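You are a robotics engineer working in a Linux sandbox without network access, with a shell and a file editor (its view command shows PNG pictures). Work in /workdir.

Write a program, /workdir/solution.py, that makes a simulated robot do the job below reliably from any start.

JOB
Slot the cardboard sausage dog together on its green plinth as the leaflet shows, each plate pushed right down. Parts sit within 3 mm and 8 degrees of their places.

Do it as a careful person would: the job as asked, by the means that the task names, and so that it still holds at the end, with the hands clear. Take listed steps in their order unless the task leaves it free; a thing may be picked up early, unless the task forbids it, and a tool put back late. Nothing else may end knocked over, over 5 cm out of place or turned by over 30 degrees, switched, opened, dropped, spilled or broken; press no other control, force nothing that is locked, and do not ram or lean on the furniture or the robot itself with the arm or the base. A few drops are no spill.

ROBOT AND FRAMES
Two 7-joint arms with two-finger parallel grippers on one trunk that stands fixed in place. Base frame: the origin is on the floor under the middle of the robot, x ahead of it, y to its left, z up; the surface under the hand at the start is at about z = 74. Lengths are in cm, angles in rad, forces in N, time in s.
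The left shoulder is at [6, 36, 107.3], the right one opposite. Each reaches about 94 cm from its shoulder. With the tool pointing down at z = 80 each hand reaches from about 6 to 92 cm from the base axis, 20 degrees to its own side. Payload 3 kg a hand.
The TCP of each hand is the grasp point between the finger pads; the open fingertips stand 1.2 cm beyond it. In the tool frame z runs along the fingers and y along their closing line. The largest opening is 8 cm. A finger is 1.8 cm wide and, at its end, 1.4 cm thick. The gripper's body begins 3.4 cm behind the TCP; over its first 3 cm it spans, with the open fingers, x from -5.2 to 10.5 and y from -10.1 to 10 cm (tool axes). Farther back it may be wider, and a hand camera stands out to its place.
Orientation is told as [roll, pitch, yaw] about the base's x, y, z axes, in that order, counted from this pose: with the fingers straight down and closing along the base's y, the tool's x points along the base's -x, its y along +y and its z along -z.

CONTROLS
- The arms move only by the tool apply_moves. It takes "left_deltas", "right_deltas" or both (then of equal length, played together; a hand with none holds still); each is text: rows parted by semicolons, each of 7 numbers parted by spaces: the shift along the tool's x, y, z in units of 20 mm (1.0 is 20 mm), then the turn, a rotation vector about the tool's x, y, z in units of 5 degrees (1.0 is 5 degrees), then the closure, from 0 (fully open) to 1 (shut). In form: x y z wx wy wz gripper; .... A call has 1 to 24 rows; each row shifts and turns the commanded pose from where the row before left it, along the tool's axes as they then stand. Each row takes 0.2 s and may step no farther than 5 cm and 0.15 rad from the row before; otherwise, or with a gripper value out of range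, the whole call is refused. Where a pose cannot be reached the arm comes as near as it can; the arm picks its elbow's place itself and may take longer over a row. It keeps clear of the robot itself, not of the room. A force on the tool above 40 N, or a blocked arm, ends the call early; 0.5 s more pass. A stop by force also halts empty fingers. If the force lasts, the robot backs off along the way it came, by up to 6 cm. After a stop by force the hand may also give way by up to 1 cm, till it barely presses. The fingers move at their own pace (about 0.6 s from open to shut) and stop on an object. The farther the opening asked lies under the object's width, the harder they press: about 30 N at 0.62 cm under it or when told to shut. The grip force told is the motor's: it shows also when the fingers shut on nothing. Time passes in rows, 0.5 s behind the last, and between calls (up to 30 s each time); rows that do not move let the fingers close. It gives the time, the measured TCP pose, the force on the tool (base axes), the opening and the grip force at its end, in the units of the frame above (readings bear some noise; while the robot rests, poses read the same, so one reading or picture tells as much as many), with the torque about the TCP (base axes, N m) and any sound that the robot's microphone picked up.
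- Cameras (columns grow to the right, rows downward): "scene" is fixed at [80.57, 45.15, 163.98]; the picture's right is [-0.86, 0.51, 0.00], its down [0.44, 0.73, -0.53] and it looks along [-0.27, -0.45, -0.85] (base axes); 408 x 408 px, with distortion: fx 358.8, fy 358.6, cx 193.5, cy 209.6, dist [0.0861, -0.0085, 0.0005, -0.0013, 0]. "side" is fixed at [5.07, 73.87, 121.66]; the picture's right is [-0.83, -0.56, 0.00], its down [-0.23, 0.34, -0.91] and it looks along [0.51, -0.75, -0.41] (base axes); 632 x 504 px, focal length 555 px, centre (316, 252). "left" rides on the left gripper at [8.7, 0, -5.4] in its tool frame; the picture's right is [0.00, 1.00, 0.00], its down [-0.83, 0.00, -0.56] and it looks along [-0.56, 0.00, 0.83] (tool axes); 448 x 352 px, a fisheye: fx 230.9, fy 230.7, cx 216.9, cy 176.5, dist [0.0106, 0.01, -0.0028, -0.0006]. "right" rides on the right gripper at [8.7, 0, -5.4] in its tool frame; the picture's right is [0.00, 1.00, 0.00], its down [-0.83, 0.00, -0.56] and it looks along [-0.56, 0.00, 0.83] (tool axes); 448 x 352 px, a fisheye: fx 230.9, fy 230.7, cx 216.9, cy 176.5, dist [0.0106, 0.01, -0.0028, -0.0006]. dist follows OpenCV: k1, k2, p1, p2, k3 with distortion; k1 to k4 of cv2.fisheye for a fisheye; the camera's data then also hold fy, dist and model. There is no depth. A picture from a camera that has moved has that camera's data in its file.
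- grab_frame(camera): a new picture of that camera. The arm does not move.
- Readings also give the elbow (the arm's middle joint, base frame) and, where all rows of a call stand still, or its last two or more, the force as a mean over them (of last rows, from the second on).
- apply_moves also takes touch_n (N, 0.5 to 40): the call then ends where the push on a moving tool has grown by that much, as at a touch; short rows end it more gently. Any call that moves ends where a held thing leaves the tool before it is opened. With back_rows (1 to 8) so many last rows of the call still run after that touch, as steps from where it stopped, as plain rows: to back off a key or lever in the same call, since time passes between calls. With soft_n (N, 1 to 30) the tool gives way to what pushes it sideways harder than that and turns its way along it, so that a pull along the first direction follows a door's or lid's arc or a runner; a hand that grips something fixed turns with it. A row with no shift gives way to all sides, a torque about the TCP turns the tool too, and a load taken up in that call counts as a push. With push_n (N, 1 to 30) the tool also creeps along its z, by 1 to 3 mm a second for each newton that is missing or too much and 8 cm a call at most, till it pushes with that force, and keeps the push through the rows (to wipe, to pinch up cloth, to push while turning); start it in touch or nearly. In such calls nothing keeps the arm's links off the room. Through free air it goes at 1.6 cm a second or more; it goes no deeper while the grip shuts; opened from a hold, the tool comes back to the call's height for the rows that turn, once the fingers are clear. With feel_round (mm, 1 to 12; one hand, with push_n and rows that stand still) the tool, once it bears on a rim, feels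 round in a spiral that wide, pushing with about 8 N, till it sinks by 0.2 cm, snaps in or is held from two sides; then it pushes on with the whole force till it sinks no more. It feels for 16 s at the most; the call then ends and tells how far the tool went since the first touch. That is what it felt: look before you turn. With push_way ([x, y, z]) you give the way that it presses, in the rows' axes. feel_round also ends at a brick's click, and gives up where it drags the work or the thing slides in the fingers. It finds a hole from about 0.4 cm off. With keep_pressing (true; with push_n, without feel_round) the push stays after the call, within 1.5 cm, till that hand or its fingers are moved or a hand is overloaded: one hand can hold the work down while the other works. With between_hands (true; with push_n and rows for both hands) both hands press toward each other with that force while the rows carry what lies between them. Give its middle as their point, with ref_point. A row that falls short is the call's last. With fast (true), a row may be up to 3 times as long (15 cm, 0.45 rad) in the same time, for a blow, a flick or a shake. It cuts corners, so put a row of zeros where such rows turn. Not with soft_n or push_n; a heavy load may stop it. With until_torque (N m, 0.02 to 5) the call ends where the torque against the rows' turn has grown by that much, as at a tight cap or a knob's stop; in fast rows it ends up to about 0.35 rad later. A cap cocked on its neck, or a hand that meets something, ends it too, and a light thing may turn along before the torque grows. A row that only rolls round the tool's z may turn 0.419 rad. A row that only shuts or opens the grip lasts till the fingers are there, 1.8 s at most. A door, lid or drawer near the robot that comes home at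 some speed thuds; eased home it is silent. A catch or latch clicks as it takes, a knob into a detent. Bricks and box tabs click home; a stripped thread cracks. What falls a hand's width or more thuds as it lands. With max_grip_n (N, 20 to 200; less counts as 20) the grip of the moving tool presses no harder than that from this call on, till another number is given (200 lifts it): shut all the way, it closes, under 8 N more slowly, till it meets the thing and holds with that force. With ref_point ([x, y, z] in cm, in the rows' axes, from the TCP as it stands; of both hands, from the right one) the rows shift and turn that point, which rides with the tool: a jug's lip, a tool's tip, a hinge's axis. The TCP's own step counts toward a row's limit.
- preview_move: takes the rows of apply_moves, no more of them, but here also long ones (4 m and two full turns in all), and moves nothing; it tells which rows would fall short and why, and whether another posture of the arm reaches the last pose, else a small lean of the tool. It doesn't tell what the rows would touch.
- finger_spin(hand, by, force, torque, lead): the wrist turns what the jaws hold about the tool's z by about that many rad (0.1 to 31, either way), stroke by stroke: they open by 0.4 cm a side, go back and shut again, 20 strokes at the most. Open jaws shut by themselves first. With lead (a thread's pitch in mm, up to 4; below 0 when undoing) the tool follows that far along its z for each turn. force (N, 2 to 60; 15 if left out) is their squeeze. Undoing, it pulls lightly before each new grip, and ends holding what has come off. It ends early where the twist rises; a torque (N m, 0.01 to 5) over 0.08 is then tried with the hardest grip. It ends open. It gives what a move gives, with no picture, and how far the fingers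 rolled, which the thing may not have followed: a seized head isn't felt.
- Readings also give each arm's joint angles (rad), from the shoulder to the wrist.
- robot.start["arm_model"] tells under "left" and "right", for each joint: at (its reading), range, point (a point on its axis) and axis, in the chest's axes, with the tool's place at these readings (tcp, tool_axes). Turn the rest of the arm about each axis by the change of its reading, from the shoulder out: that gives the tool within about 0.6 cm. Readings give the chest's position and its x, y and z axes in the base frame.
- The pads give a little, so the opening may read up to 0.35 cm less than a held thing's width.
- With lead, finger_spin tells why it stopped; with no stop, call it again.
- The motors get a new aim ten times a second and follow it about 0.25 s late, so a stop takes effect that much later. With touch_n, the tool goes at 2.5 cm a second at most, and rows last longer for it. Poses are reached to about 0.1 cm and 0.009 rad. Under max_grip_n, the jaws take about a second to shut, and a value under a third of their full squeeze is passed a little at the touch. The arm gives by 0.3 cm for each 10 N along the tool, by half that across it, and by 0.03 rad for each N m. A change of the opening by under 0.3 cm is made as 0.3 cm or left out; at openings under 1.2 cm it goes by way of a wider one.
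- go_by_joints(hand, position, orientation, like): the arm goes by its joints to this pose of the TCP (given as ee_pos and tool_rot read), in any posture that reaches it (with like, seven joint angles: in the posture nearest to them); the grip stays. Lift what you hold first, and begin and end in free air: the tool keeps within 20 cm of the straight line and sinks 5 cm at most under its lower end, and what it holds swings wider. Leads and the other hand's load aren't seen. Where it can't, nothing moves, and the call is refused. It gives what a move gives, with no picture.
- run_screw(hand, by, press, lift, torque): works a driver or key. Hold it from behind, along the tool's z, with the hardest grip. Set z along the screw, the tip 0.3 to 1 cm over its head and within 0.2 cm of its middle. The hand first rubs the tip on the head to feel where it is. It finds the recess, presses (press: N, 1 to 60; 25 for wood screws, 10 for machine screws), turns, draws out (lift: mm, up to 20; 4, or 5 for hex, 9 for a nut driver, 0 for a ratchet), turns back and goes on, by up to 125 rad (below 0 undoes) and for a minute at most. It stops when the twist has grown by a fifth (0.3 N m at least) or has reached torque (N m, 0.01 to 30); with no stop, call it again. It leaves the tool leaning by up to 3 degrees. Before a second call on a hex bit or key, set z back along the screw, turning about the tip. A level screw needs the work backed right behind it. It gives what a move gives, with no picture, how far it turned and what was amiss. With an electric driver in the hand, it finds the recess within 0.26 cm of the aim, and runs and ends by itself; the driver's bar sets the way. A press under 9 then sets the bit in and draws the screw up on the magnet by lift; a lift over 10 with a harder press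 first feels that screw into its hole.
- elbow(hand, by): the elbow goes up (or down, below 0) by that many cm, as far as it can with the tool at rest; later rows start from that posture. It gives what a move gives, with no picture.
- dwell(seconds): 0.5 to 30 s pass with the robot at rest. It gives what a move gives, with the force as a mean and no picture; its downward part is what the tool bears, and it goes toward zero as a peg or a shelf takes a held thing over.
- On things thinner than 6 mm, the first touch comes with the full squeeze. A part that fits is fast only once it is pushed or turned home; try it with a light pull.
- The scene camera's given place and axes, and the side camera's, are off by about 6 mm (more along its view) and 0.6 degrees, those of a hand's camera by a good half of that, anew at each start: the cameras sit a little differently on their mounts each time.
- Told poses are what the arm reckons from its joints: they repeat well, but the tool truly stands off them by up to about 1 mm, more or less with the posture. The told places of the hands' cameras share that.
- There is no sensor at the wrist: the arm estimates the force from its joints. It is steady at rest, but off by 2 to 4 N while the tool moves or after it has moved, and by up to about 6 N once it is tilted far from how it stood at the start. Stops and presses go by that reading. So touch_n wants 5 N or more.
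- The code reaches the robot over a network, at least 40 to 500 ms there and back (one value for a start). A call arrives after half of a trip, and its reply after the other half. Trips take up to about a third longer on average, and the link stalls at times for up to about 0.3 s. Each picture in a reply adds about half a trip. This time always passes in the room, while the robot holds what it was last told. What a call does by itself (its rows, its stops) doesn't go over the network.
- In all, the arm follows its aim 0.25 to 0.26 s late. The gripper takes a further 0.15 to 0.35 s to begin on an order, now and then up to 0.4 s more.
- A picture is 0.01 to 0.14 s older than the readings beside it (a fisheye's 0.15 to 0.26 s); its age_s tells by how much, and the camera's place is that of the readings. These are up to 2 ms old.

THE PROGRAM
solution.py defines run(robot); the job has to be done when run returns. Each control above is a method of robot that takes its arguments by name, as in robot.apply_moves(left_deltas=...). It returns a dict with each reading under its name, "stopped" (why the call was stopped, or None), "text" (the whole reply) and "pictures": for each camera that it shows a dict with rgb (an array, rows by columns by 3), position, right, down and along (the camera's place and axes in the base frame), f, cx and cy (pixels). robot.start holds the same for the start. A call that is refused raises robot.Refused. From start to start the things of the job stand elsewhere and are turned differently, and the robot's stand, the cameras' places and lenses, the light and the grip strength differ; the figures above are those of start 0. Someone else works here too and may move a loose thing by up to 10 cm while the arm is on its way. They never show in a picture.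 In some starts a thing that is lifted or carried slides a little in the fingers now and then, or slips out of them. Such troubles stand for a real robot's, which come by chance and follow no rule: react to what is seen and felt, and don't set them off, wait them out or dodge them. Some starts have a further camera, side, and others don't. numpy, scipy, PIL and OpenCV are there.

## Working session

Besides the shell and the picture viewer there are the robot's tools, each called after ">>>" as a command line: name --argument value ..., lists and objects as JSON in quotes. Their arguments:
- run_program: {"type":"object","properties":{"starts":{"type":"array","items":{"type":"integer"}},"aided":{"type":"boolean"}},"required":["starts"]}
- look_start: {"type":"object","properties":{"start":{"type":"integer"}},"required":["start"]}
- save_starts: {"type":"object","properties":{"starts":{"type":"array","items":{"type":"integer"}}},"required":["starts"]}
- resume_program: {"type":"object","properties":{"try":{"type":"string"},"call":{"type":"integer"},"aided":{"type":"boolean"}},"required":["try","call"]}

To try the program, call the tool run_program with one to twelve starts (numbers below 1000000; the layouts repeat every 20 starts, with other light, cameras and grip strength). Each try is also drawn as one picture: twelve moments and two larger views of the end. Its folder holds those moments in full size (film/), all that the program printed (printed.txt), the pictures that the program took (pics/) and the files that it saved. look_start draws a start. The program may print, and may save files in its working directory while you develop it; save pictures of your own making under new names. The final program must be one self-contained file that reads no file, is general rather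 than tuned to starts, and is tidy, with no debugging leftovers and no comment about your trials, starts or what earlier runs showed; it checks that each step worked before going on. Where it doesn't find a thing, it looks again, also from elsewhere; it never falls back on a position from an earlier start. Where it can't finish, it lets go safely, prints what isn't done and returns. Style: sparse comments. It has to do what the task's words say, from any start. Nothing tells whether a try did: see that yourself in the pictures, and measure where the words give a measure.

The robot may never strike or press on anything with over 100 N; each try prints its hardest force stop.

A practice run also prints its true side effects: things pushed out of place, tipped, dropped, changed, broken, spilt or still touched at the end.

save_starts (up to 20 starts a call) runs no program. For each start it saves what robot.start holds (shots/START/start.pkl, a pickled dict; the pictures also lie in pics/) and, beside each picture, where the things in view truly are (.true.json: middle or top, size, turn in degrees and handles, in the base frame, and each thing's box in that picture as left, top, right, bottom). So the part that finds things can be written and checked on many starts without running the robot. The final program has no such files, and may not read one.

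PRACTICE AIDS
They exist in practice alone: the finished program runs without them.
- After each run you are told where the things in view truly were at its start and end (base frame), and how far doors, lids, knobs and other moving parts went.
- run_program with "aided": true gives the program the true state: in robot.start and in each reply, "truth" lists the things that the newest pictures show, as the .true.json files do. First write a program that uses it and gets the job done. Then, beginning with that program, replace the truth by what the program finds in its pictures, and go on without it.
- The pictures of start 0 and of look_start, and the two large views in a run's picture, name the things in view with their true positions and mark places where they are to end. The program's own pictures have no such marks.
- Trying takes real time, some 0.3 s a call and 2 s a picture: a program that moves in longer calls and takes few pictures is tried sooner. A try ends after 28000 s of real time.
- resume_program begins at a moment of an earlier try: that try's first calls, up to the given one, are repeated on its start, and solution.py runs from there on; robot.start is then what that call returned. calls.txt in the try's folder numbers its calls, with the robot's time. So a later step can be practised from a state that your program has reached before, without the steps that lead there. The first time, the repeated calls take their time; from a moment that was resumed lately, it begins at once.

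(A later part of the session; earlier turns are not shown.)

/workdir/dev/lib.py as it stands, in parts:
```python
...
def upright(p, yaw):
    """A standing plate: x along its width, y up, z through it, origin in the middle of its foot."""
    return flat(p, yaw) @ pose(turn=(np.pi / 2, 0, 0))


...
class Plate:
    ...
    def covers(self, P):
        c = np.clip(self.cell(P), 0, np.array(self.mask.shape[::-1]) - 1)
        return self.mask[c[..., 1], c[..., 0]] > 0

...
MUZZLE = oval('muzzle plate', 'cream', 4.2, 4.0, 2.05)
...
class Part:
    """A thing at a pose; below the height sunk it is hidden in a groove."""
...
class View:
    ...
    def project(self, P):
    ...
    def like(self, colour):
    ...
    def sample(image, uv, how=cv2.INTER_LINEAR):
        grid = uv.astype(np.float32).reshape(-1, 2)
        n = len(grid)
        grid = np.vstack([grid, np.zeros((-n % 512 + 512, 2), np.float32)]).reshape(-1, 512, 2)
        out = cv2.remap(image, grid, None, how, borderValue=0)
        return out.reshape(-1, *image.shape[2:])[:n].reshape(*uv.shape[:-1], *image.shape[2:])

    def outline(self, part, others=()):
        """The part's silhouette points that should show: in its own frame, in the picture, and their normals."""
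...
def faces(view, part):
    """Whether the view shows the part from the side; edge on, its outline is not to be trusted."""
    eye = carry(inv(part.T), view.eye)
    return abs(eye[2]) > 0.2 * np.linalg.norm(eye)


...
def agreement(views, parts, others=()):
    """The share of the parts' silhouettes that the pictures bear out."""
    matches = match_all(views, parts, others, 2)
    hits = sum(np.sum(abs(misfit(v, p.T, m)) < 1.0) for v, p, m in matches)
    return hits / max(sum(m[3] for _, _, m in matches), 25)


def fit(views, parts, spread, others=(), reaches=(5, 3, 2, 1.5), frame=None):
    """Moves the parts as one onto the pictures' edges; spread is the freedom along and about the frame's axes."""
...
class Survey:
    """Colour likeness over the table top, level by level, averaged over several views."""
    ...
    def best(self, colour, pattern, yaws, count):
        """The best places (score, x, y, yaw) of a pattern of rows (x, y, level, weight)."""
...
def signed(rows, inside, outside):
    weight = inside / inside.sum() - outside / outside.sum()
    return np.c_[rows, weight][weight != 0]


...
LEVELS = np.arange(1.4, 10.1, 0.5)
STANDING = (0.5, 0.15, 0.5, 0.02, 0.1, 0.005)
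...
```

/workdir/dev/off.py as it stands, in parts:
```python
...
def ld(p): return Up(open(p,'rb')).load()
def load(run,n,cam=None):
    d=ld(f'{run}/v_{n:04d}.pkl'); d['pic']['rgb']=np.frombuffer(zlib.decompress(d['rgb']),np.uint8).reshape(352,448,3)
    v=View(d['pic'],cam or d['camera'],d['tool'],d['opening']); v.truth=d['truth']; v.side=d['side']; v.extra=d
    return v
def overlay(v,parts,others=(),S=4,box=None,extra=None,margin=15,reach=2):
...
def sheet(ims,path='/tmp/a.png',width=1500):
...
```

```bash
cd /workdir && cat src/c_find.py src/d_arm.py src/e_job.py
```

```text
# ---------------------------------------------------------------- finding

class Survey:
    """Colour likeness over the table top, level by level, averaged over several views."""
    STEP = 0.3
    XS, YS = np.arange(28, 96, STEP), np.arange(-54, 66, STEP)

    def __init__(self, views, heights, colours):
        self.views = views
        X, Y = np.meshgrid(self.XS, self.YS, indexing='ij')
        self.like = {c: np.zeros((len(heights), *X.shape), np.float32) for c in colours}
        for k, z in enumerate(heights):
            P, total = np.stack([X, Y, 0 * X + z], -1), 0.02
            for v in views:
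                uv = v.project(P)
                d2 = (P - v.eye) ** 2
                weight = v.sample(v.clear, uv) * 2000 * (d2[..., 0] + 4) / d2.sum(-1) ** 2
                total = total + weight
                for c in colours:
                    self.like[c][k] += weight * v.sample(v.like(c), uv)
            for c in colours:
                self.like[c][k] /= total

    def best(self, colour, pattern, yaws, count):
        """The best places (score, x, y, yaw) of a pattern of rows (x, y, level, weight)."""
        pad = int(np.hypot(pattern[:, 0], pattern[:, 1]).max() / self.STEP) + 2
        like = np.pad(self.like[colour], ((0, 0), (pad, pad), (pad, pad)))
        nx, ny = len(self.XS), len(self.YS)
        top, turn = np.full((nx, ny), -1, np.float32), np.zeros((nx, ny))
        for yaw in yaws:
            cells = np.round(pattern[:, :2] @ flat((0, 0, 0), yaw)[:2, :2].T / self.STEP).astype(int) + pad
            score = np.zeros((nx, ny), np.float32)
            for (i, j), k, w in zip(cells, pattern[:, 2].astype(int), pattern[:, 3].astype(np.float32)):
                score += w * like[k, i:i + nx, j:j + ny]
            turn[score > top] = yaw
            top = np.maximum(top, score)
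        out = []
        for _ in range(count):
            i, j = np.unravel_index(top.argmax(), top.shape)
            out.append((top[i, j], self.XS[i], self.YS[j], turn[i, j]))
            top[max(i - 6, 0):i + 7, max(j - 6, 0):j + 7] = -1
        return [c for c in out if c[0] > 0.12]


def signed(rows, inside, outside):
    weight = inside / inside.sum() - outside / outside.sum()
    return np.c_[rows, weight][weight != 0]


def find_plinth(views, top, dog=()):
    x, y = (a.ravel() for a in np.meshgrid(np.arange(-13.2, 13.3, 1.2), (-5.2, -3.7, -1.5, 1.5, 3.7, 5.2)))
    inside = (abs(x) < 12.3) & (abs(y) < 4.4)
    survey = Survey(views, [top], ['plinth'])
    for _, px, py, yaw in survey.best('plinth', signed(np.c_[x, y, 0 * x], inside, ~inside),
                                      np.radians(np.arange(-180, 0, 3)), 2):
        plinth = Part(PLINTH, flat((px, py, top), yaw))
        if fit(views, [plinth], (1, 1, 1, 0.01, 0.01, 0.1), dog, (8, 5, 3, 2, 2)) > 0.35:
            plinth.T = flat(plinth.p, yaw_of(plinth.T))
            return plinth
    return None


LEVELS = np.arange(1.4, 10.1, 0.5)
STANDING = (0.5, 0.15, 0.5, 0.02, 0.1, 0.005)


def search_colour(shape):
    return 'shaded cream' if shape.colour == 'cream' else shape.colour


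def find_plates(survey, shape, foot, yaws, count, others):
    """Up to count plates of a shape that stand in grooves with their feet at the given height."""
    step = 0.9 if shape is BODY else 0.4
    xs = np.arange(shape.low[0] - 1, shape.outline[:, 0].max() + 1.2, step)
    x, level = (a.ravel() for a in np.meshgrid(xs, np.arange(len(LEVELS))))
    ring = np.linspace(0, 2 * np.pi, 12, endpoint=False)
    P, ring = np.c_[x, LEVELS[level] - 0.4][:, None], np.c_[np.cos(ring), np.sin(ring)]
    inside = shape.covers(P + 0.2 * ring).all(1)
    outside = shape.covers(P + 1.0 * ring).any(1) & ~shape.covers(P + 0.45 * ring).any(1)
    pattern, ranked, found = signed(np.c_[x, 0 * x, level], inside, outside), [], []
    for score, px, py, yaw in survey.best(search_colour(shape), pattern, yaws, count + 5):
        part = Part(shape, upright((px, py, foot), yaw), sunk=1.2)
        if shape is MUZZLE and all(np.linalg.norm(part.p - o.p) > 13 for o in others if o.shape is not BODY):
            continue
        views = sorted((v for v in survey.views if faces(v, part) and len(v.outline(part)[0]) > 20),
                       key=lambda v: np.linalg.norm(v.eye - part.p))[:3]
        if views and (seen := fit(views, [part], STANDING, others, (3, 2, 1.5))) > 0.6:
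            ranked.append((score + seen, part))
    for _, part in sorted(ranked, key=lambda r: -r[0]):
        if len(found) < count and all(np.linalg.norm((part.p - o.p)[:2]) > 2.5 for o in [*others, *found]):
            found.append(part)
    return found


def calibrate(views, plinth):
    """Finds how the camera sits from views of the plinth and of the shut fingers; gives the worst view's share."""
    camera, shut = views[0].camera, next(v for v in views if v.opening < 0.3)
    along = np.linspace(-0.6, 0.6, 12)
    pads = [(0.9, y, 0.95) for y in along] + [(0.9, 0.86 * s, z) for s in (1, -1) for z in along]
    pads, outward = carry(shut.tool, pads), np.repeat([(0.0, -1.0), (1.0, 0.0), (-1.0, 0.0)], len(along), 0)
    x = np.r_[camera.mount, plinth.p, yaw_of(plinth.T)]
    prior = np.r_[0.4, 0.4, 0.5, 0.01, 0.01, 0.01]

    def put(x):
        camera.mount, plinth.T = x[:6], flat(x[6:9], x[9])

    for reach in (14, 9, 5, 3, 2, 1.5):
        put(x)
        matches = [v.match(plinth, (), reach) for v in views]
        uv = shut.project(pads)
        offset, ok = shut.find_edges(uv, outward, reach + 3, sign=1)
        edges = uv + offset[:, None] * outward
        ok[len(along):] &= reach <= 5

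        def errors(x):
            put(x)
            return np.concatenate([*(misfit(v, plinth.T, m) for v, m in zip(views, matches)),
                                   np.sum((shut.project(pads) - edges) * outward, 1)[ok], 0.3 * x[:6] / prior])

        x = least_squares(errors, x, loss='cauchy', f_scale=reach / 4, x_scale=np.r_[prior, 1, 1, 1, 0.1]).x
    put(x)
    return min(agreement([v], [plinth]) for v in views)


# ---------------------------------------------------------------- moving

class Arm:
    def __init__(self, robot, side):
        self.robot, self.side = robot, side
        self.sign = 1 if side == 'left' else -1
        self.read(robot.start)
        self.camera = Camera(robot.start['pictures'][side], self.T)
        self.aim = self.T
        self.closure = float(np.clip(1 - self.opening / 8, 0, 1))
        model = robot.start['arm_model'][side]
        self.shoulder = np.array(model['point'][0]) + robot.start['chest position']

    def read(self, reply):
        self.reply = reply
        self.T = tool_down(reply[self.side + '_ee_pos'], 0)
        self.T[:3, :3] = Rotation.from_euler('xyz', reply[self.side + '_tool_rot']).as_matrix() @ self.T[:3, :3]
        self.force = np.array(reply[self.side + '_contact_force'])
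        self.opening = reply[self.side + '_gripper_width']
        self.joints = np.array(reply[self.side + '_joint angles'])

    @property
    def p(self):
        return self.T[:3, 3]

    def stretch(self, T):
        """How far the wrist would be from the shoulder; the arm is straight at 72."""
        d = carry(inv(T), self.shoulder) + 20.7 * UP
        return np.hypot(d[2], np.hypot(d[0], d[1]) - 8.8)

    def steps(self, goals, stride):
        """Poses from the present aim through the goals; the wrist turns the way that its joint allows."""
        T, out = self.aim, []
        middle = -self.sign * 1.1
        for goal in goals:
            a, b = (middle + wrap(yaw_of(X) + np.pi - middle) for X in (T, goal))
            lean = turn_of(inv(T) @ pose(turn=(a - b) * UP) @ goal)
            shift = goal[:3, 3] - T[:3, 3]
            n = int(max(np.linalg.norm(shift) / stride, (abs(b - a) + np.linalg.norm(lean)) / 0.14)) + 1
            for k in np.arange(1, n + 1) / n:
                X = pose(turn=k * (b - a) * UP) @ T @ pose(turn=k * lean)
                X[:3, 3] = T[:3, 3] + k * shift
                out.append(X)
            T = goal
        return out

    def move(self, *goals, stride=4.0, rest=0, **options):
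        """Goes through the goals; tells whether it got there without a stop."""
        path = self.steps(goals, stride)
        path += [path[-1] if path else self.aim] * rest
        for i in range(0, len(path), 24):
            rows = []
            for T in path[i:i + 24]:
                d = inv(self.aim) @ T
                rows.append(' '.join(f'{v:.5f}' for v in (*d[:3, 3] / 2, *np.degrees(turn_of(d)) / 5, self.closure)))
                self.aim = T
            self.read(self.robot.apply_moves(**{self.side + '_deltas': '; '.join(rows)}, **options))
            if self.reply['stopped'] or any('out of reach' in key for key in self.reply):
                self.aim = self.T
                return False
        return True

    def set_opening(self, width, **options):
        self.closure = 1 - width / 8
        self.move(rest=2, **options)

    def look(self):
        picture = self.robot.grab_frame(camera=self.side)['pictures'][self.side]
        return View(picture, self.camera, self.T, self.opening)


# ---------------------------------------------------------------- the job

FLIP = pose(turn=(0, np.pi, 0))
# how a plate is held: the fingers' offset from its middle, and how far they reach down over it
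HOLDS = {LEG: (0, 1.9), BODY: (0, 1.9), COLLAR: (1.4, 1.9), MUZZLE: (1.35, 1.6), NOSE: (1.2, 1.0)}
ON_TABLE = (0.3, 0.05, 0.3, 0.004, 0.03, 0.002)


def grip_of(shape):
    offset, depth = HOLDS.get(shape, (0, 1.4))
    top = 4.2 if shape is BODY else shape.height
    return pose((offset, top - depth + TIP, 0), (np.pi / 2, 0, 0))


def crossing(host, slot, shape):
    """Where a plate sits when it is right down in a slot of the host."""
    x, end, _ = host.shape.slots[slot]
    return host.T @ pose((x, end - shape.slots[0][1], 0), (0, -np.pi / 2, 0))


def levelled(T):
    return upright(T[:3, 3], yaw_of(T))


def turned(T, yaw):
    return flat(T[:3, 3], yaw) @ pose(-T[:3, 3]) @ T


class Job:
    def __init__(self, robot):
        self.robot = robot
        self.arms = self.left, self.right = Arm(robot, 'left'), Arm(robot, 'right')
        self.plinth, self.floor = None, 74.3
        self.waiting, self.dog = [], []

    @property
    def high(self):
        return self.floor + 22.5

    def go(self, arm, *goals, **options):
        if not arm.move(*goals, **options):
            raise Trouble(f'the {arm.side} arm did not get there: ' + str(arm.reply['stopped']) + arm.reply['text'][-500:])

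    def travel(self, arm, goal, height=None, **options):
        z = max(self.high if height is None else height, goal[2, 3])
        self.go(arm, raised(arm.aim, max(z - arm.aim[2, 3], 0)), raised(goal, z - goal[2, 3]), goal, **options)

    def view_from(self, arm, goal, height=None):
        self.travel(arm, goal, height, rest=1)
        return arm.look()

    def park(self, arm):
        self.travel(arm, tool_down((48, arm.sign * 42 + 4, self.floor + 27), 0))

    def within_reach(self, arm, p, radius=73):
        d = (p - arm.shoulder)[:2]
        return arm.shoulder[:2] + d * min(1, radius / np.linalg.norm(d))

    def survey(self):
        views = [self.view_from(arm, tool_down((46, arm.sign * 28 + 4, self.floor + 27.5), 0)) for arm in self.arms]
        self.plinth = find_plinth(views, self.floor + PLINTH.HEIGHT)
        x, y, top = self.plinth.p
        views, tops = [], []
        for arm in self.arms:
            for dx in (-24, -10):
                views.append(self.view_from(arm, tool_down((x + dx, y + 29 * arm.sign, top + 17), 0), top + 17))
            shots = [self.view_from(arm, tool_down((44, y + 8 * arm.sign, top + 17), 0), 0)]
            views += shots
            over = self.within_reach(arm, self.plinth.p)
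            for yaw, z in ((-1.57, 17), (-0.8, 14), (0.8, 14)):
                shots.append(self.view_from(arm, tool_down((*over, top + z), yaw * arm.sign), 0))
            arm.closure = 1
            shots.append(self.view_from(arm, tool_down((x - 6, y, top + 7), 0), top + 12))
            arm.closure = 0.75
            seen = calibrate(shots, self.plinth)
            note('cal', seen, arm.camera.mount, self.plinth.p)
            tops.append(self.plinth.p[2])
            self.park(arm)
        self.floor = np.mean(tops) - PLINTH.HEIGHT
        survey = Survey(views, self.floor + LEVELS, {search_colour(s) for s in KIT})
        for shape, count in KIT.items():
            yaws = np.radians(np.arange(-102, -77, 2 if shape is BODY else 6))
            self.waiting += find_plates(survey, shape, self.floor + (0.6 if shape is BODY else 0.4), yaws, count, self.waiting)
        note(len(self.waiting), 'parts')

    def settle(self, arm, goal, point=(0, 0, 0)):
        """Brings a point of the tool to where the goal has it, against the play in the joints."""
        for _ in range(5):
            error = carry(goal, point) - carry(arm.T, point)
            if np.linalg.norm(error[:2]) < 0.035:
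                break
            arm.move(pose((*0.6 * error[:2], 0)) @ arm.aim)
        return error

    def take(self, arm, part):
        shape, others = part.shape, self.waiting + self.dog
        grip = grip_of(shape)
        if part.T[1, 0] * arm.sign < 0:
            if shape is BODY:
                grip = FLIP @ grip
            else:
                part.T = part.T @ FLIP
        arm.closure = 0.75
        x, y, _ = (part.T @ grip)[:3, 3]
        ahead, z = wrap(2 * yaw_of(part.T) + np.pi) / 2, self.floor + 11.7
        views = [self.view_from(arm, tool_down((x - 3, y, z), ahead + arm.sign * yaw), height)
                 for yaw, height in ((0.6, None), (-0.6, z))]
        before = part.T
        seen = fit(views, [part], (0.3, 0.1, 0.3, 0.015, 0.04, 0.003), others, frame=part.T @ pose((0, 0.5, 0)))
        note('take', shape.name, round(seen, 2), (inv(before) @ part.T)[:3, 3], turn_of(inv(before) @ part.T))
        truth(arm, part)
        goal = levelled(part.T) @ grip
        self.go(arm, raised(goal, z - goal[2, 3]))
        self.go(arm, raised(goal, 2.2), goal, stride=1.5)
        self.settle(arm, goal)
        arm.set_opening(0)
        part.held = inv(grip)
        part.held[[0, 2], 3] = (inv(arm.T) @ levelled(part.T))[[0, 2], 3]
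        note('  gripped', arm.opening, part.held[:3, 3])
        start, swing = arm.aim, 0.005 if shape is BODY else 0.018
        self.go(arm, *(raised(turned(start, swing * (-1) ** k), 0.18 * k) for k in range(7) for _ in range(3)),
                raised(start, 1.5), raised(start, 2.2), raised(start, 3))
        self.waiting.remove(part)
        part.sunk = 0

    def check_hold(self, arm, part, view):
        part.T = view.tool @ part.held

    def measure_dog(self, arm, views, part):
        others = []
        if len(self.dog) < 3:
            seen = fit(views, [self.plinth], (0.3, 0.3, 0.05, 0.001, 0.001, 0.03), self.dog)
            return seen
```

```bash
cd /workdir && cat dev/harness.py dev/off.py dev/t_c.py dev/t_d.py dev/mk.sh dev/mkr.sh
```

```text
import pickle,time,base64,zlib,copyreg,io
np.set_printoptions(precision=2,suppress=True,linewidth=200)
SHAPES={s.name:s for s in (*KIT,PLINTH)}
def shape_by(n): return SHAPES[n]
class Proxy:
    def __init__(s,r,n=0): s.r=r; s.n=n; s.start=r.start; s.Refused=r.Refused; s.truth={}; s.t=0
    def __getattr__(s,k):
        f=getattr(s.r,k)
        def g(**kw):
            s.n+=1; out=f(**kw); s.t=out.get('t',s.t)
            if out.get('truth'): s.truth=out['truth']
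            if out.get('sound'): print('   SOUND',s.n,out['sound'])
            return out
        return g
PX=None; VIEWS=[]
def note(*a): print(f'[{PX.n}]',*[round(x,2) if isinstance(x,float) else x for x in a])
class Pk(pickle.Pickler):
    def persistent_id(s,o):
        if isinstance(o,(Plate,Board)): return o.name
        if isinstance(o,Proxy): return 'robot'
        if isinstance(o,dict) and 'text' in o: return 'reply'
        if isinstance(o,Part): return None
        return None
    def reducer_override(s,o):
        if type(o).__name__ in('Job','Arm','Camera','Part','View'): return (Obj,(type(o).__name__,),o.__dict__)
        return NotImplemented
def Obj(n): return object.__new__(globals()[n])
class Up(pickle.Unpickler):
    def persistent_load(s,n): return PX if n=='robot' else {} if n=='reply' else SHAPES[n]
    def find_class(s,m,n): return Obj if n=='Obj' else super().find_class(m,n)
def dump(o,name):
    import sys,types
    m=sys.modules.setdefault(Obj.__module__,types.ModuleType(Obj.__module__)); m.Obj=Obj
    with open(name,'wb') as f: Pk(f).dump(o)
def checkpoint(J): dump((J,PX.n),f'ck_{PX.n:04d}.pkl'); note('checkpoint')
def restore(robot,blob):
    global PX
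    PX=Proxy(robot); J,PX.n=Up(io.BytesIO(base64.b64decode(blob))).load()
    for a in J.arms: a.read(robot.start)
    return J
def begin(robot):
    global PX
    PX=Proxy(robot); return Job(PX)
_look=Arm.look
def look(arm):
    v=_look(arm)
    dump(dict(pic={**v.picture,'rgb':None},rgb=zlib.compress(np.asarray(v.picture['rgb'],np.uint8).tobytes()),tool=v.tool,opening=v.opening,side=arm.side,truth=PX.truth,camera=v.camera),f'v_{PX.n:04d}.pkl')
    return v
Arm.look=look
def truth(arm,part,label='  true-est'):
    if not PX.truth: return
    sh=part.shape
    mid=(0,0,-.7) if sh is PLINTH else (*((sh.outline.min(0)+sh.outline.max(0))/2),0)
    c=carry(part.T,mid); ts=[t for t in PX.truth if sh.name in t['name']]
    if not ts: return note(label,sh.name,'no truth')
    t=min(ts,key=lambda t:np.linalg.norm(t['centre']-c))
    note(label,sh.name,t['centre']-c,'dyaw',round((t['yaw']-np.degrees(yaw_of(part.T))+90)%180-90,1),'tilt',t['tilt'],t['foot_top_z'])
import json,sys,glob,os,pickle
sys.path.insert(0,'/workdir/dev')
from lib import *
from PIL import Image
np.set_printoptions(precision=3,suppress=True,linewidth=200)
import zlib,lib
SHAPES={s.name:s for s in (*KIT,PLINTH)}
def Obj(n): return object.__new__(getattr(lib,n))
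class Up(pickle.Unpickler):
    def persistent_load(s,n): return None if n=='robot' else {} if n=='reply' else SHAPES[n]
    def find_class(s,m,n): return Obj if n=='Obj' else super().find_class(m,n)
def ld(p): return Up(open(p,'rb')).load()
def load(run,n,cam=None):
    d=ld(f'{run}/v_{n:04d}.pkl'); d['pic']['rgb']=np.frombuffer(zlib.decompress(d['rgb']),np.uint8).reshape(352,448,3)
    v=View(d['pic'],cam or d['camera'],d['tool'],d['opening']); v.truth=d['truth']; v.side=d['side']; v.extra=d
    return v
def overlay(v,parts,others=(),S=4,box=None,extra=None,margin=15,reach=2):
    im=cv2.resize(np.clip(v.rgb*1.4,0,255).astype(np.uint8),None,fx=S,fy=S,interpolation=cv2.INTER_CUBIC); al=[]
    for p in parts:
        P,uv,n=v.outline(p,others); al.append(uv)
        for q in uv: cv2.circle(im,tuple(((q+.5)*S-.5).round().astype(int).tolist()),1,(255,255,255),-1)
        m=v.match(p,others,reach)
        for q in m[1]: cv2.circle(im,tuple(((q+.5)*S-.5).round().astype(int).tolist()),1,(255,0,255),-1)
    if extra is not None:
        al.append(extra)
        for q in extra: cv2.circle(im,tuple(((q+.5)*S-.5).round().astype(int).tolist()),1,(0,255,255),-1)
    if box is None:
        a=np.vstack(al); box=(*np.maximum(a.min(0)-margin,0).astype(int),*(a.max(0)+margin).astype(int))
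    return im[box[1]*S:box[3]*S,box[0]*S:box[2]*S]
def sheet(ims,path='/tmp/a.png',width=1500):
    x=y=h=0; pos=[]
    for m in ims:
        if x and x+m.shape[1]>width: x=0;y+=h+4;h=0
        pos.append((x,y)); x+=m.shape[1]+4; h=max(h,m.shape[0])
    W=np.zeros((y+h,max(p[0]+m.shape[1] for p,m in zip(pos,ims)),3),np.uint8)
    for (x,y),m in zip(pos,ims): W[y:y+m.shape[0],x:x+m.shape[1]]=m
    Image.fromarray(W).save(path)

def creep(arm,goal,stop,step=.3,limit=.55):
    out=[]
    while arm.aim[2,3]-goal[2,3]>stop+1e-3:
        ok=arm.move(raised(arm.aim,-min(step,arm.aim[2,3]-goal[2,3]-stop)))
        lag=arm.p[2]-arm.aim[2,3]
        out.append('%.2f:%.2f/%.0f'%(arm.p[2]-goal[2,3],lag,arm.force[2]))
        if not ok or lag>limit: break
    note('   creep',' '.join(out),(arm.p-goal[:3,3])[:2])
def hover_views(J,arm,part,goal,h):
    vs=[J.view_from(arm,turned(raised(goal,h),y),H) for y,H in ((-.9*arm.sign if abs(wrap(yaw_of(goal)+np.pi))<.8 else .9*arm.sign,None),(0,0))]
    part.T=vs[1].tool@part.held
    return vs
def run(robot):
    J=begin(robot); J.survey(); checkpoint(J)
    for arm,s in ((J.left,-9.6),(J.right,9.6)):
        leg=max((p for p in J.waiting if p.shape is LEG),key=lambda p:p.p[1]*arm.sign)
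        J.take(arm,leg)
        tgt=lambda: J.plinth.T@upright((s,0,-1.4),-np.pi/2)
        vs=hover_views(J,arm,leg,tgt()@inv(leg.held),4.0); truth(arm,leg)
        note('plinth',fit(vs,[J.plinth],(.3,.3,.05,.001,.001,.02),J.dog)); truth(arm,J.plinth)
        goal=tgt()@inv(leg.held)
        J.go(arm,raised(goal,1.8),stride=1); J.settle(arm,raised(goal,1.8),leg.held[:3,3])
        creep(arm,goal,-.4)
        arm.set_opening(1.2); J.go(arm,raised(arm.aim,5),stride=1)
        leg.T=tgt(); J.dog.append(leg); arm.look(); truth(arm,leg); truth(arm,J.plinth); J.park(arm); checkpoint(J)

def creep(arm,goal,stop,step=.3,limit=.55):
    out=[]
    while arm.aim[2,3]-goal[2,3]>stop+1e-3:
        ok=arm.move(raised(arm.aim,-min(step,arm.aim[2,3]-goal[2,3]-stop)))
        lag=arm.p[2]-arm.aim[2,3]
        out.append('%.2f:%.2f/%.0f'%(arm.p[2]-goal[2,3],lag,arm.force[2]))
        if not ok or lag>limit: break
    note('   creep',' '.join(out),(arm.p-goal[:3,3])[:2])
def hover_views(J,arm,part,goal,h):
    vs=[J.view_from(arm,turned(raised(goal,h),y),H) for y,H in ((-.9*arm.sign if abs(wrap(yaw_of(goal)+np.pi))<.8 else .9*arm.sign,None),(0,0))]
    part.T=vs[1].tool@part.held
    return vs

def run(robot):
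    J=restore(robot,BLOB); arm=J.left
    for l in J.dog: l.T=raised(l.T,.4)
    body=[p for p in J.waiting if p.shape is BODY][0]
    J.take(arm,body)
    tgt=lambda: J.plinth.T@upright((0,0,2.6),0)
    vs=hover_views(J,arm,body,tgt()@inv(body.held),7.0); truth(arm,body)
    note('plinth',fit(vs,[J.plinth,*J.dog],(.3,.3,.05,.001,.001,.02),[body])); truth(arm,J.plinth)
    goal=tgt()@inv(body.held)
    J.go(arm,raised(goal,5.6),stride=1); J.settle(arm,raised(goal,5.6),body.held[:3,3])
    creep(arm,goal,-.8,.45,.7)
    arm.set_opening(1.2); J.go(arm,raised(arm.aim,5),stride=1)
    body.T=tgt(); J.dog.append(body); arm.look(); truth(arm,body); checkpoint(J)
    rib=max((p for p in J.waiting if p.shape is RED),key=lambda p:p.p[1])
    J.take(arm,rib)
    tgt=lambda: crossing(body,6,RED)@FLIP
    if abs(wrap(yaw_of(tgt()@inv(rib.held))+np.pi))>1.5: tgt=lambda: crossing(body,6,RED)
    vs=hover_views(J,arm,rib,tgt()@inv(rib.held),7.0); truth(arm,rib)
    note('dog',fit(vs,J.dog[::-1],ON_TABLE,[rib])); truth(arm,body)
    goal=tgt()@inv(rib.held)
    J.go(arm,raised(goal,5.7),stride=1); J.settle(arm,raised(goal,5.7),rib.held[:3,3])
    creep(arm,goal,1.2,.45,.7)
    arm.set_opening(1.1); J.go(arm,raised(arm.aim,2.5),stride=1)
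    rib.T=tgt(); J.dog.append(rib); arm.look(); truth(arm,rib); checkpoint(J)
    arm.set_opening(0)
    goal=raised(goal,1.4); J.go(arm,raised(goal,1.6))
    creep(arm,goal,-1,.25,.8); J.go(arm,raised(arm.aim,4),stride=1); arm.look(); truth(arm,rib); truth(arm,body); checkpoint(J)
#!/bin/bash
cd /workdir; cat src/*.py > dev/lib.py; cat src/*.py "$@" > solution.py; python3 -c "import solution"
#!/bin/bash
# mkr.sh checkpoint.pkl testfile
cd /workdir; echo "BLOB='$(base64 -w0 $1)'" > /tmp/blob.py; dev/mk.sh dev/harness.py /tmp/blob.py $2
```

```bash
cd /workdir && ls runs runs/013_start0 | head -80; cat runs/013_start0/printed.txt | cut -c1-400; python3 - <<'E'
import sys; sys.path.insert(0,'dev')
from off import *
v=load('runs/013_start0',155)
for t in v.truth: print(t)
E
nproc; free -g
```

```text
runs:
002_start0
003_start0
004_start0
005_start0
006_start10
006_start13
006_start18
006_start6
006_start9
007_start0
008_start0
009_start0
010_start0
011_start0
012_start0
013_start0
014_start1
014_start10
014_start11
014_start12
014_start2
014_start3
014_start4
014_start5
014_start6
014_start7
014_start8
014_start9
015_start0
015_start12
015_start25
015_start5

runs/013_start0:
calls.txt
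ck_0140.pkl
ck_0172.pkl
ck_0185.pkl
film
film.png
pics
printed.txt
solution.py
v_0102.pkl
v_0104.pkl
v_0115.pkl
v_0117.pkl
v_0140.pkl
v_0142.pkl
v_0144.pkl
v_0155.pkl
v_0157.pkl
v_0172.pkl
v_0185.pkl
[104] take body plate 0.96 [ 0.04  0.02 -0.05] [ 0. -0.  0.]
[104]   true-est body plate [ 0.03 -0.03 -0.05] dyaw -0.1 tilt 0 [75.2, 84.4]
[112]   gripped 0.37 [-0.04 -0.    3.28]
[117]   true-est body plate [ 0.02 -0.02 -0.06] dyaw -0.1 tilt 0 [85.4, 94.7]
[117] plinth 0.69
[117]   true-est plinth [ 0.    0.06 -0.04] dyaw -0.1 tilt 0 [74.6, 76.0]
[137]    creep 5.18:0.03/0 4.69:-0.01/1 4.23:-0.02/1 3.79:-0.01/1 3.28:-0.07/2 2.92:0.02/2 2.44:-0.01/1 1.94:-0.06/1 1.51:-0.04/1 1.01:-0.09/1 0.62:-0.03/2 0.22:0.02/2 0.20:0.45/11 0.17:0.87/18 [ 0.04 -0.13]
[140]   true-est body plate [ 0.01 -0.02  0.18] dyaw -0.1 tilt 0 [78.8, 88.0]
[140] checkpoint
[144] take red rib 0.95 [-0.01 -0.01 -0.11] [0.02 0.   0.  ]
[144]   true-est red rib [-0.07  0.02  0.04] dyaw 0.1 tilt 0 [75.0, 81.4]
[152]   gripped 0.37 [ 0.07 -0.    5.9 ]
[157]   true-est red rib [-0.03  0.01  0.1 ] dyaw 0.4 tilt 0 [84.6, 91.0]
[157] dog 0.8
[157]   true-est body plate [-0.   -0.03 -0.01] dyaw 0.1 tilt 0 [78.8, 88.0]
[169]    creep 5.15:-0.10/2 4.67:-0.13/2 4.30:-0.05/2 3.83:-0.07/2 3.45:0.00/2 2.86:-0.14/1 2.43:-0.12/1 2.05:-0.05/0 1.58:-0.07/1 1.11:-0.09/2 [0.   0.01]
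[172]   true-est red rib [-0.01  0.03  0.04] dyaw 0.1 tilt 0 [77.8, 84.2]
[172] checkpoint
[183]    creep 1.28:-0.07/2 1.03:-0.07/2 0.78:-0.07/2 0.57:-0.03/2 0.38:0.03/4 0.36:0.26/9 0.34:0.49/13 0.32:0.72/16 0.29:0.94/20 [ 0.06 -0.04]
[185]   true-est red rib [-0.01  0.03  0.04] dyaw 0.1 tilt 0 [77.8, 84.2]
[185]   true-est body plate [-0.   -0.03 -0.01] dyaw 0.1 tilt 0 [78.8, 88.0]
[185] checkpoint
{'name': 'green plinth', 'centre': [64.2, 1.5, 75.3], 'size': [25.0, 9.0, 1.4], 'yaw': -90.0, 'tilt': 0, 'foot_top_z': [74.6, 76.0]}
{'name': 'body plate', 'centre': [64.2, 4.6, 83.4], 'size': [37.0, 0.4, 9.2], 'yaw': -90.0, 'tilt': 0, 'foot_top_z': [78.8, 88.0]}
{'name': 'leg plate', 'centre': [64.2, 11.1, 79.4], 'size': [5.6, 0.4, 8.8], 'yaw': 0.0, 'tilt': 0, 'foot_top_z': [75.0, 83.8]}
{'name': 'leg plate', 'centre': [64.2, -8.1, 79.4], 'size': [5.6, 0.4, 8.8], 'yaw': -180.0, 'tilt': 0, 'foot_top_z': [75.0, 83.8]}
{'name': 'red rib', 'centre': [64.1, 8.8, 87.8], 'size': [5.8, 0.4, 6.4], 'yaw': -52.0, 'tilt': 0, 'foot_top_z': [84.6, 91.0]}
{'name': 'yellow rib', 'centre': [54.8, 28.0, 77.9], 'size': [5.4, 0.4, 5.8], 'yaw': -90.0, 'tilt': 0, 'foot_top_z': [75.0, 80.8]}
{'name': 'red rib', 'centre': [62.5, -29.9, 78.2], 'size': [5.8, 0.4, 6.4], 'yaw': -90.0, 'tilt': 0, 'foot_top_z': [75.0, 81.4]}
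{'name': 'yellow rib', 'centre': [55.1, -30.0, 77.9], 'size': [5.4, 0.4, 5.8], 'yaw': -90.0, 'tilt': 0, 'foot_top_z': [75.0, 80.8]}
{'name': 'blue rib', 'centre': [47.7, -21.2, 77.7], 'size': [5.0, 0.4, 5.4], 'yaw': -90.0, 'tilt': 0, 'foot_top_z': [75.0, 80.4]}
{'name': 'yellow rib', 'centre': [47.7, -30.0, 77.9], 'size': [5.4, 0.4, 5.8], 'yaw': -90.0, 'tilt': 0, 'foot_top_z': [75.0, 80.8]}
{'name': 'blue rib', 'centre': [55.1, -21.2, 77.7], 'size': [5.0, 0.4, 5.4], 'yaw': -90.0, 'tilt': 0, 'foot_top_z': [75.0, 80.4]}
{'name': 'green collar', 'centre': [62.2, 36.8, 78.4], 'size': [4.4, 0.4, 6.8], 'yaw': -90.0, 'tilt': 0, 'foot_top_z': [75.0, 81.8]}
{'name': 'head plate', 'centre': [69.6, 28.0, 77.7], 'size': [6.2, 0.4, 5.4], 'yaw': -90.0, 'tilt': 0, 'foot_top_z': [75.0, 80.4]}
{'name': 'muzzle plate', 'centre': [47.5, 28.0, 77.0], 'size': [4.2, 0.4, 4.0], 'yaw': -90.0, 'tilt': 0, 'foot_top_z': [75.0, 79.0]}
{'name': 'nose plate', 'centre': [47.4, 36.8, 76.5], 'size': [3.0, 0.4, 3.0], 'yaw': -90.0, 'tilt': 0, 'foot_top_z': [75.0, 78.0]}
{'name': 'ear plate', 'centre': [54.8, 36.8, 78.2], 'size': [3.6, 0.4, 6.4], 'yaw': -90.0, 'tilt': 0, 'foot_top_z': [75.0, 81.4]}
2
               total        used        free      shared  buff/cache   available
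Mem:               3           0           3           0           0           3
Swap:              0           0           0
```

View /workdir/start0/pics/000_scene.png

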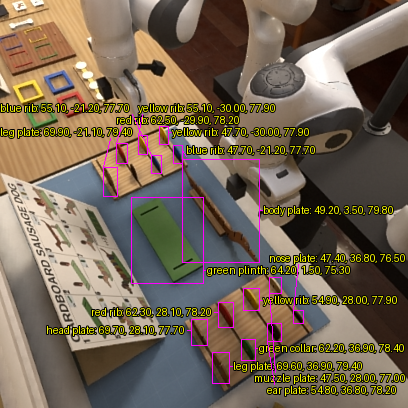

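```bash
cd /workdir && dev/mk.sh && cat > /tmp/h.py <<'E'
import sys; sys.path.insert(0,'dev')
from off import *
J,n=ld('runs/012_start0/ck_0034.pkl')
for p in J.waiting: print(p.shape.name,p.p)
print(sorted(glob.glob('runs/012_start0/v_*')))
ims=[]
for n in (140,142,144,155,157,172):
    v=load('runs/013_start0',n)
    X,Y=np.meshgrid(np.arange(44,55,.04),np.arange(-12,16,.04))
    for z in (76.6,):
        uv=v.project(np.stack([X,Y,0*X+z],-1))
        im=v.sample(v.rgb,uv,cv2.INTER_CUBIC); ims.append(np.clip(im*1.3,0,255).astype(np.uint8))
    print(n,v.eye)
sheet(ims,width=1700)
E
python3 /tmp/h.py
```

```text
leg plate [ 70.021 -21.066  75.082]
leg plate [69.914 36.862 75.064]
body plate [49.123  0.409 75.246]
red rib [ 62.52  -29.918  74.89 ]
red rib [62.371 27.99  74.97 ]
yellow rib [ 55.088 -29.942  74.971]
yellow rib [54.903 27.957 74.96 ]
yellow rib [ 47.733 -30.002  74.908]
blue rib [ 47.671 -21.18   74.896]
blue rib [ 55.054 -21.134  74.907]
collar [62.322 36.811 74.976]
head plate [69.499 28.025 74.974]
nose plate [47.449 36.764 74.937]
ear plate [ 62.43  -21.115  74.971]
ear plate [54.875 36.79  74.933]
['runs/012_start0/v_0002.pkl', 'runs/012_start0/v_0004.pkl', 'runs/012_start0/v_0006.pkl', 'runs/012_start0/v_0008.pkl', 'runs/012_start0/v_0010.pkl', 'runs/012_start0/v_0012.pkl', 'runs/012_start0/v_0014.pkl', 'runs/012_start0/v_0016.pkl', 'runs/012_start0/v_0018.pkl', 'runs/012_start0/v_0021.pkl', 'runs/012_start0/v_0023.pkl', 'runs/012_start0/v_0025.pkl', 'runs/012_start0/v_0027.pkl', 'runs/012_start0/v_0029.pkl', 'runs/012_start0/v_0031.pkl', 'runs/012_start0/v_0033.pkl', 'runs/012_start0/v_0036.pkl', 'runs/012_start0/v_0038.pkl', 'runs/012_start0/v_0049.pkl', 'runs/012_start0/v_0051.pkl', 'runs/012_start0/v_0065.pkl', 'runs/012_start0/v_0068.pkl', 'runs/012_start0/v_0070.pkl',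 'runs/012_start0/v_0081.pkl', 'runs/012_start0/v_0083.pkl', 'runs/012_start0/v_0099.pkl']
140 [63.934 10.426 90.933]
142 [52.048 23.045 91.023]
144 [51.897 33.019 91.033]
155 [58.526 15.578 95.151]
157 [55.338  8.663 95.158]
172 [55.409  8.561 92.028]
```

View /tmp/a.png

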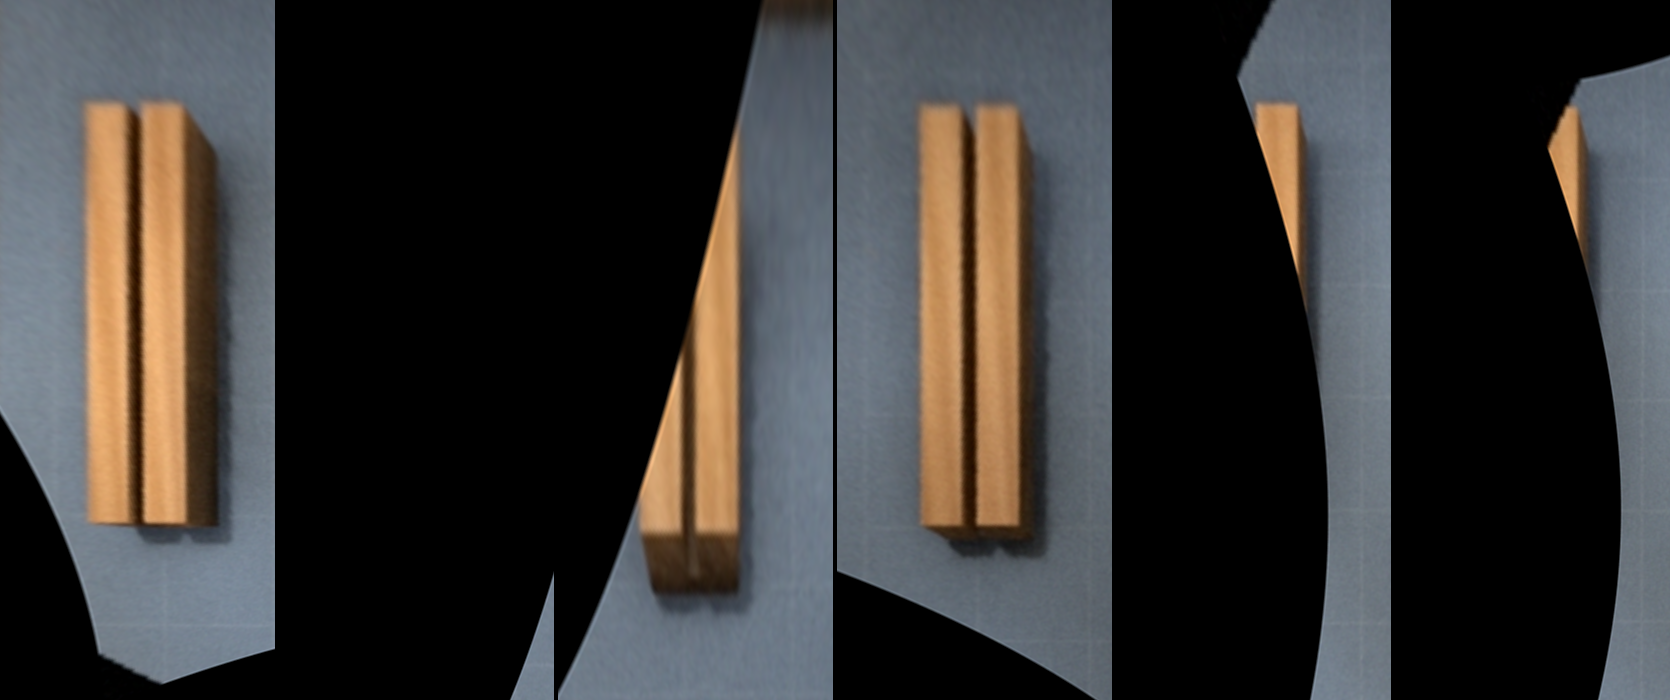

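```bash
cd /workdir && cat > /tmp/h.py <<'E'
import sys; sys.path.insert(0,'dev')
from off import *
J,n=ld('runs/012_start0/ck_0034.pkl')
ims=[]
m=Part(MUZZLE,upright((47.5,28.0,75.0),-np.pi/2),1.2)
vs=[load('runs/012_start0',n,J.left.camera) for n in (2,6,8,10,12,14,16)]
for v in vs:
    try:
        print(v.eye,faces(v,m),agreement([v],[m],J.waiting),len(v.outline(m,J.waiting)[0]))
        ims.append(overlay(v,[m],J.waiting,S=4,margin=25))
    except Exception as e: print(e)
sheet(ims,width=1700)
S=Survey(vs[1:4],J.floor+LEVELS,{'shaded cream'})
print(J.floor)
E
python3 /tmp/h.py
```

```text
[ 37.069  31.78  106.598] True 0.8918918918918919 74
[30.429 30.33  98.427] True 0.8108108108108109 74
[44.429 30.35  98.425] False 0.0 70
[35.109  9.34  98.438] True 0.8 70
[63.12  10.367 98.471] True 0.0 0
zero-size array to reduction operation minimum which has no identity
[57.033  7.759 95.444] True 0.0 0
zero-size array to reduction operation minimum which has no identity
[57.232 -5.041 95.43 ] True 0.6607142857142857 56
74.62792645712594
```

View /tmp/a.png

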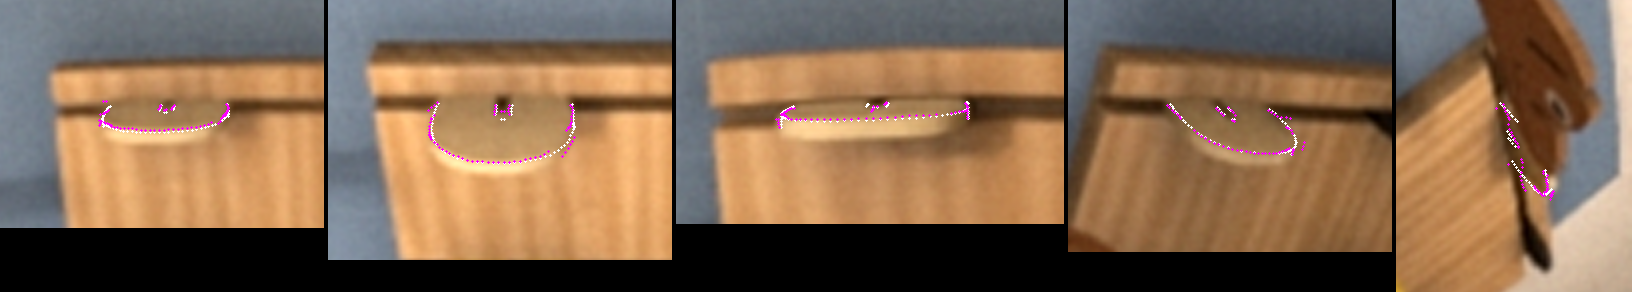

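```bash
cd /workdir && cat > /tmp/h.py <<'E'
import sys; sys.path.insert(0,'dev')
from off import *
J,n=ld('runs/012_start0/ck_0034.pkl')
vs=[load('runs/012_start0',n,J.left.camera) for n in (6,8,10)]+[load('runs/012_start0',n,J.right.camera) for n in (21,23,25)]
for name,V in (('all',vs),('one',vs[:1])):
  S=Survey(V,J.floor+LEVELS,{'shaded cream'})
  shape=MUZZLE
  step = 0.4
  xs = np.arange(shape.low[0] - 1, shape.outline[:, 0].max() + 1.2, step)
  x, level = (a.ravel() for a in np.meshgrid(xs, np.arange(len(LEVELS))))
  ring = np.linspace(0, 2 * np.pi, 12, endpoint=False)
  P, ring = np.c_[x, LEVELS[level] - 0.4][:, None], np.c_[np.cos(ring), np.sin(ring)]
  inside = shape.covers(P + 0.2 * ring).all(1)
  outside = shape.covers(P + 1.0 * ring).any(1) & ~shape.covers(P + 0.45 * ring).any(1)
  pattern=signed(np.c_[x, 0 * x, level], inside, outside)
  for c in S.best('shaded cream',pattern,np.radians(np.arange(-102,-77,6)),12):
    part=Part(shape,upright((c[1],c[2],J.floor+.4),c[3]),1.2)
    views = sorted((v for v in V if faces(v, part) and len(v.outline(part)[0]) > 20),key=lambda v: np.linalg.norm(v.eye - part.p))[:3]
    print(np.array(c),len(views),fit(views,[part],STANDING,J.waiting,(3,2,1.5)) if views else 0,part.p)
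sheet([np.clip(v.rgb,0,255).astype(np.uint8) for v in vs[:3]]+[np.dstack([(v.like('shaded cream')*255).astype(np.uint8)]*3) for v in vs[:3]],width=1400)
E
python3 /tmp/h.py; ls runs/006_start6 | head -30; ls runs/014_start1
```

```text
[ 0.426 77.2   15.6   -1.361] 3 0.602803738317757 [77.268 15.525 74.814]
[ 0.425 87.1    3.3   -1.78 ] 2 0.4861111111111111 [87.205  3.171 74.892]
[ 0.388 33.4   42.    -1.466] 0 0 [33.4   42.    75.028]
[  0.347  33.4   -26.1    -1.676] 0 0 [ 33.4   -26.1    75.028]
[ 0.34 85.9   9.9  -1.78] 3 0.4095238095238095 [85.69   9.78  75.084]
[  0.335  94.    -36.9    -1.361] 3 0.3008130081300813 [ 94.298 -37.019  75.09 ]
[ 0.331 85.     7.5   -1.78 ] 3 0.5721925133689839 [84.734  7.423 74.834]
[ 0.325 55.9   37.8   -1.361] 3 0.6756756756756757 [56.023 38.141 75.005]
[ 0.324 47.5   36.9   -1.361] 2 0.5 [47.271 36.627 74.783]
[ 0.322 87.4    1.2   -1.676] 2 0.6736111111111112 [86.98   1.199 75.124]
[ 0.32  52.    59.7   -1.571] 1 0.4714285714285714 [52.012 59.404 74.99 ]
[ 0.318 64.9   46.2   -1.361] 2 0.5214285714285715 [65.105 46.314 74.888]
[ 0.413 54.4   38.1   -1.361] 1 0.5211267605633803 [54.326 38.12  75.03 ]
[ 0.41  58.6   37.8   -1.676] 1 0.5666666666666667 [58.345 38.108 75.01 ]
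[ 0.403 77.2   15.9   -1.361] 1 0.6428571428571429 [76.9   15.722 74.998]
[ 0.397 83.5   18.    -1.466] 1 0.5142857142857142 [83.55  18.535 75.001]
[ 0.393 52.3   60.    -1.571] 1 0.4857142857142857 [52.258 59.682 74.973]
[ 0.388 33.4   42.    -1.466] 0 0 [33.4   42.    75.028]
[ 0.385 88.     7.8   -1.466] 1 0.6875 [87.682  7.716 74.934]
[ 0.381 77.5   18.    -1.466] 1 0.5857142857142857 [77.197 18.085 74.997]
[ 0.349 79.9   17.4   -1.78 ] 1 0.44594594594594594 [79.855 17.158 75.061]
[ 0.349 47.2   36.6   -1.676] 1 0.4714285714285714 [46.982 36.562 74.987]
[ 0.343 33.4   20.1   -1.676] 0 0 [33.4   20.1   75.028]
[ 0.337 85.3   25.5   -1.466] 1 0.4 [85.256 25.725 75.006]
calls.txt
film
film.png
log.pkl
pics
printed.txt
solution.py
calls.txt
film
film.png
pics
printed.txt
solution.py
v_0002.pkl
v_0007.pkl
v_0012.pkl
v_0017.pkl
v_0022.pkl
v_0027.pkl
```

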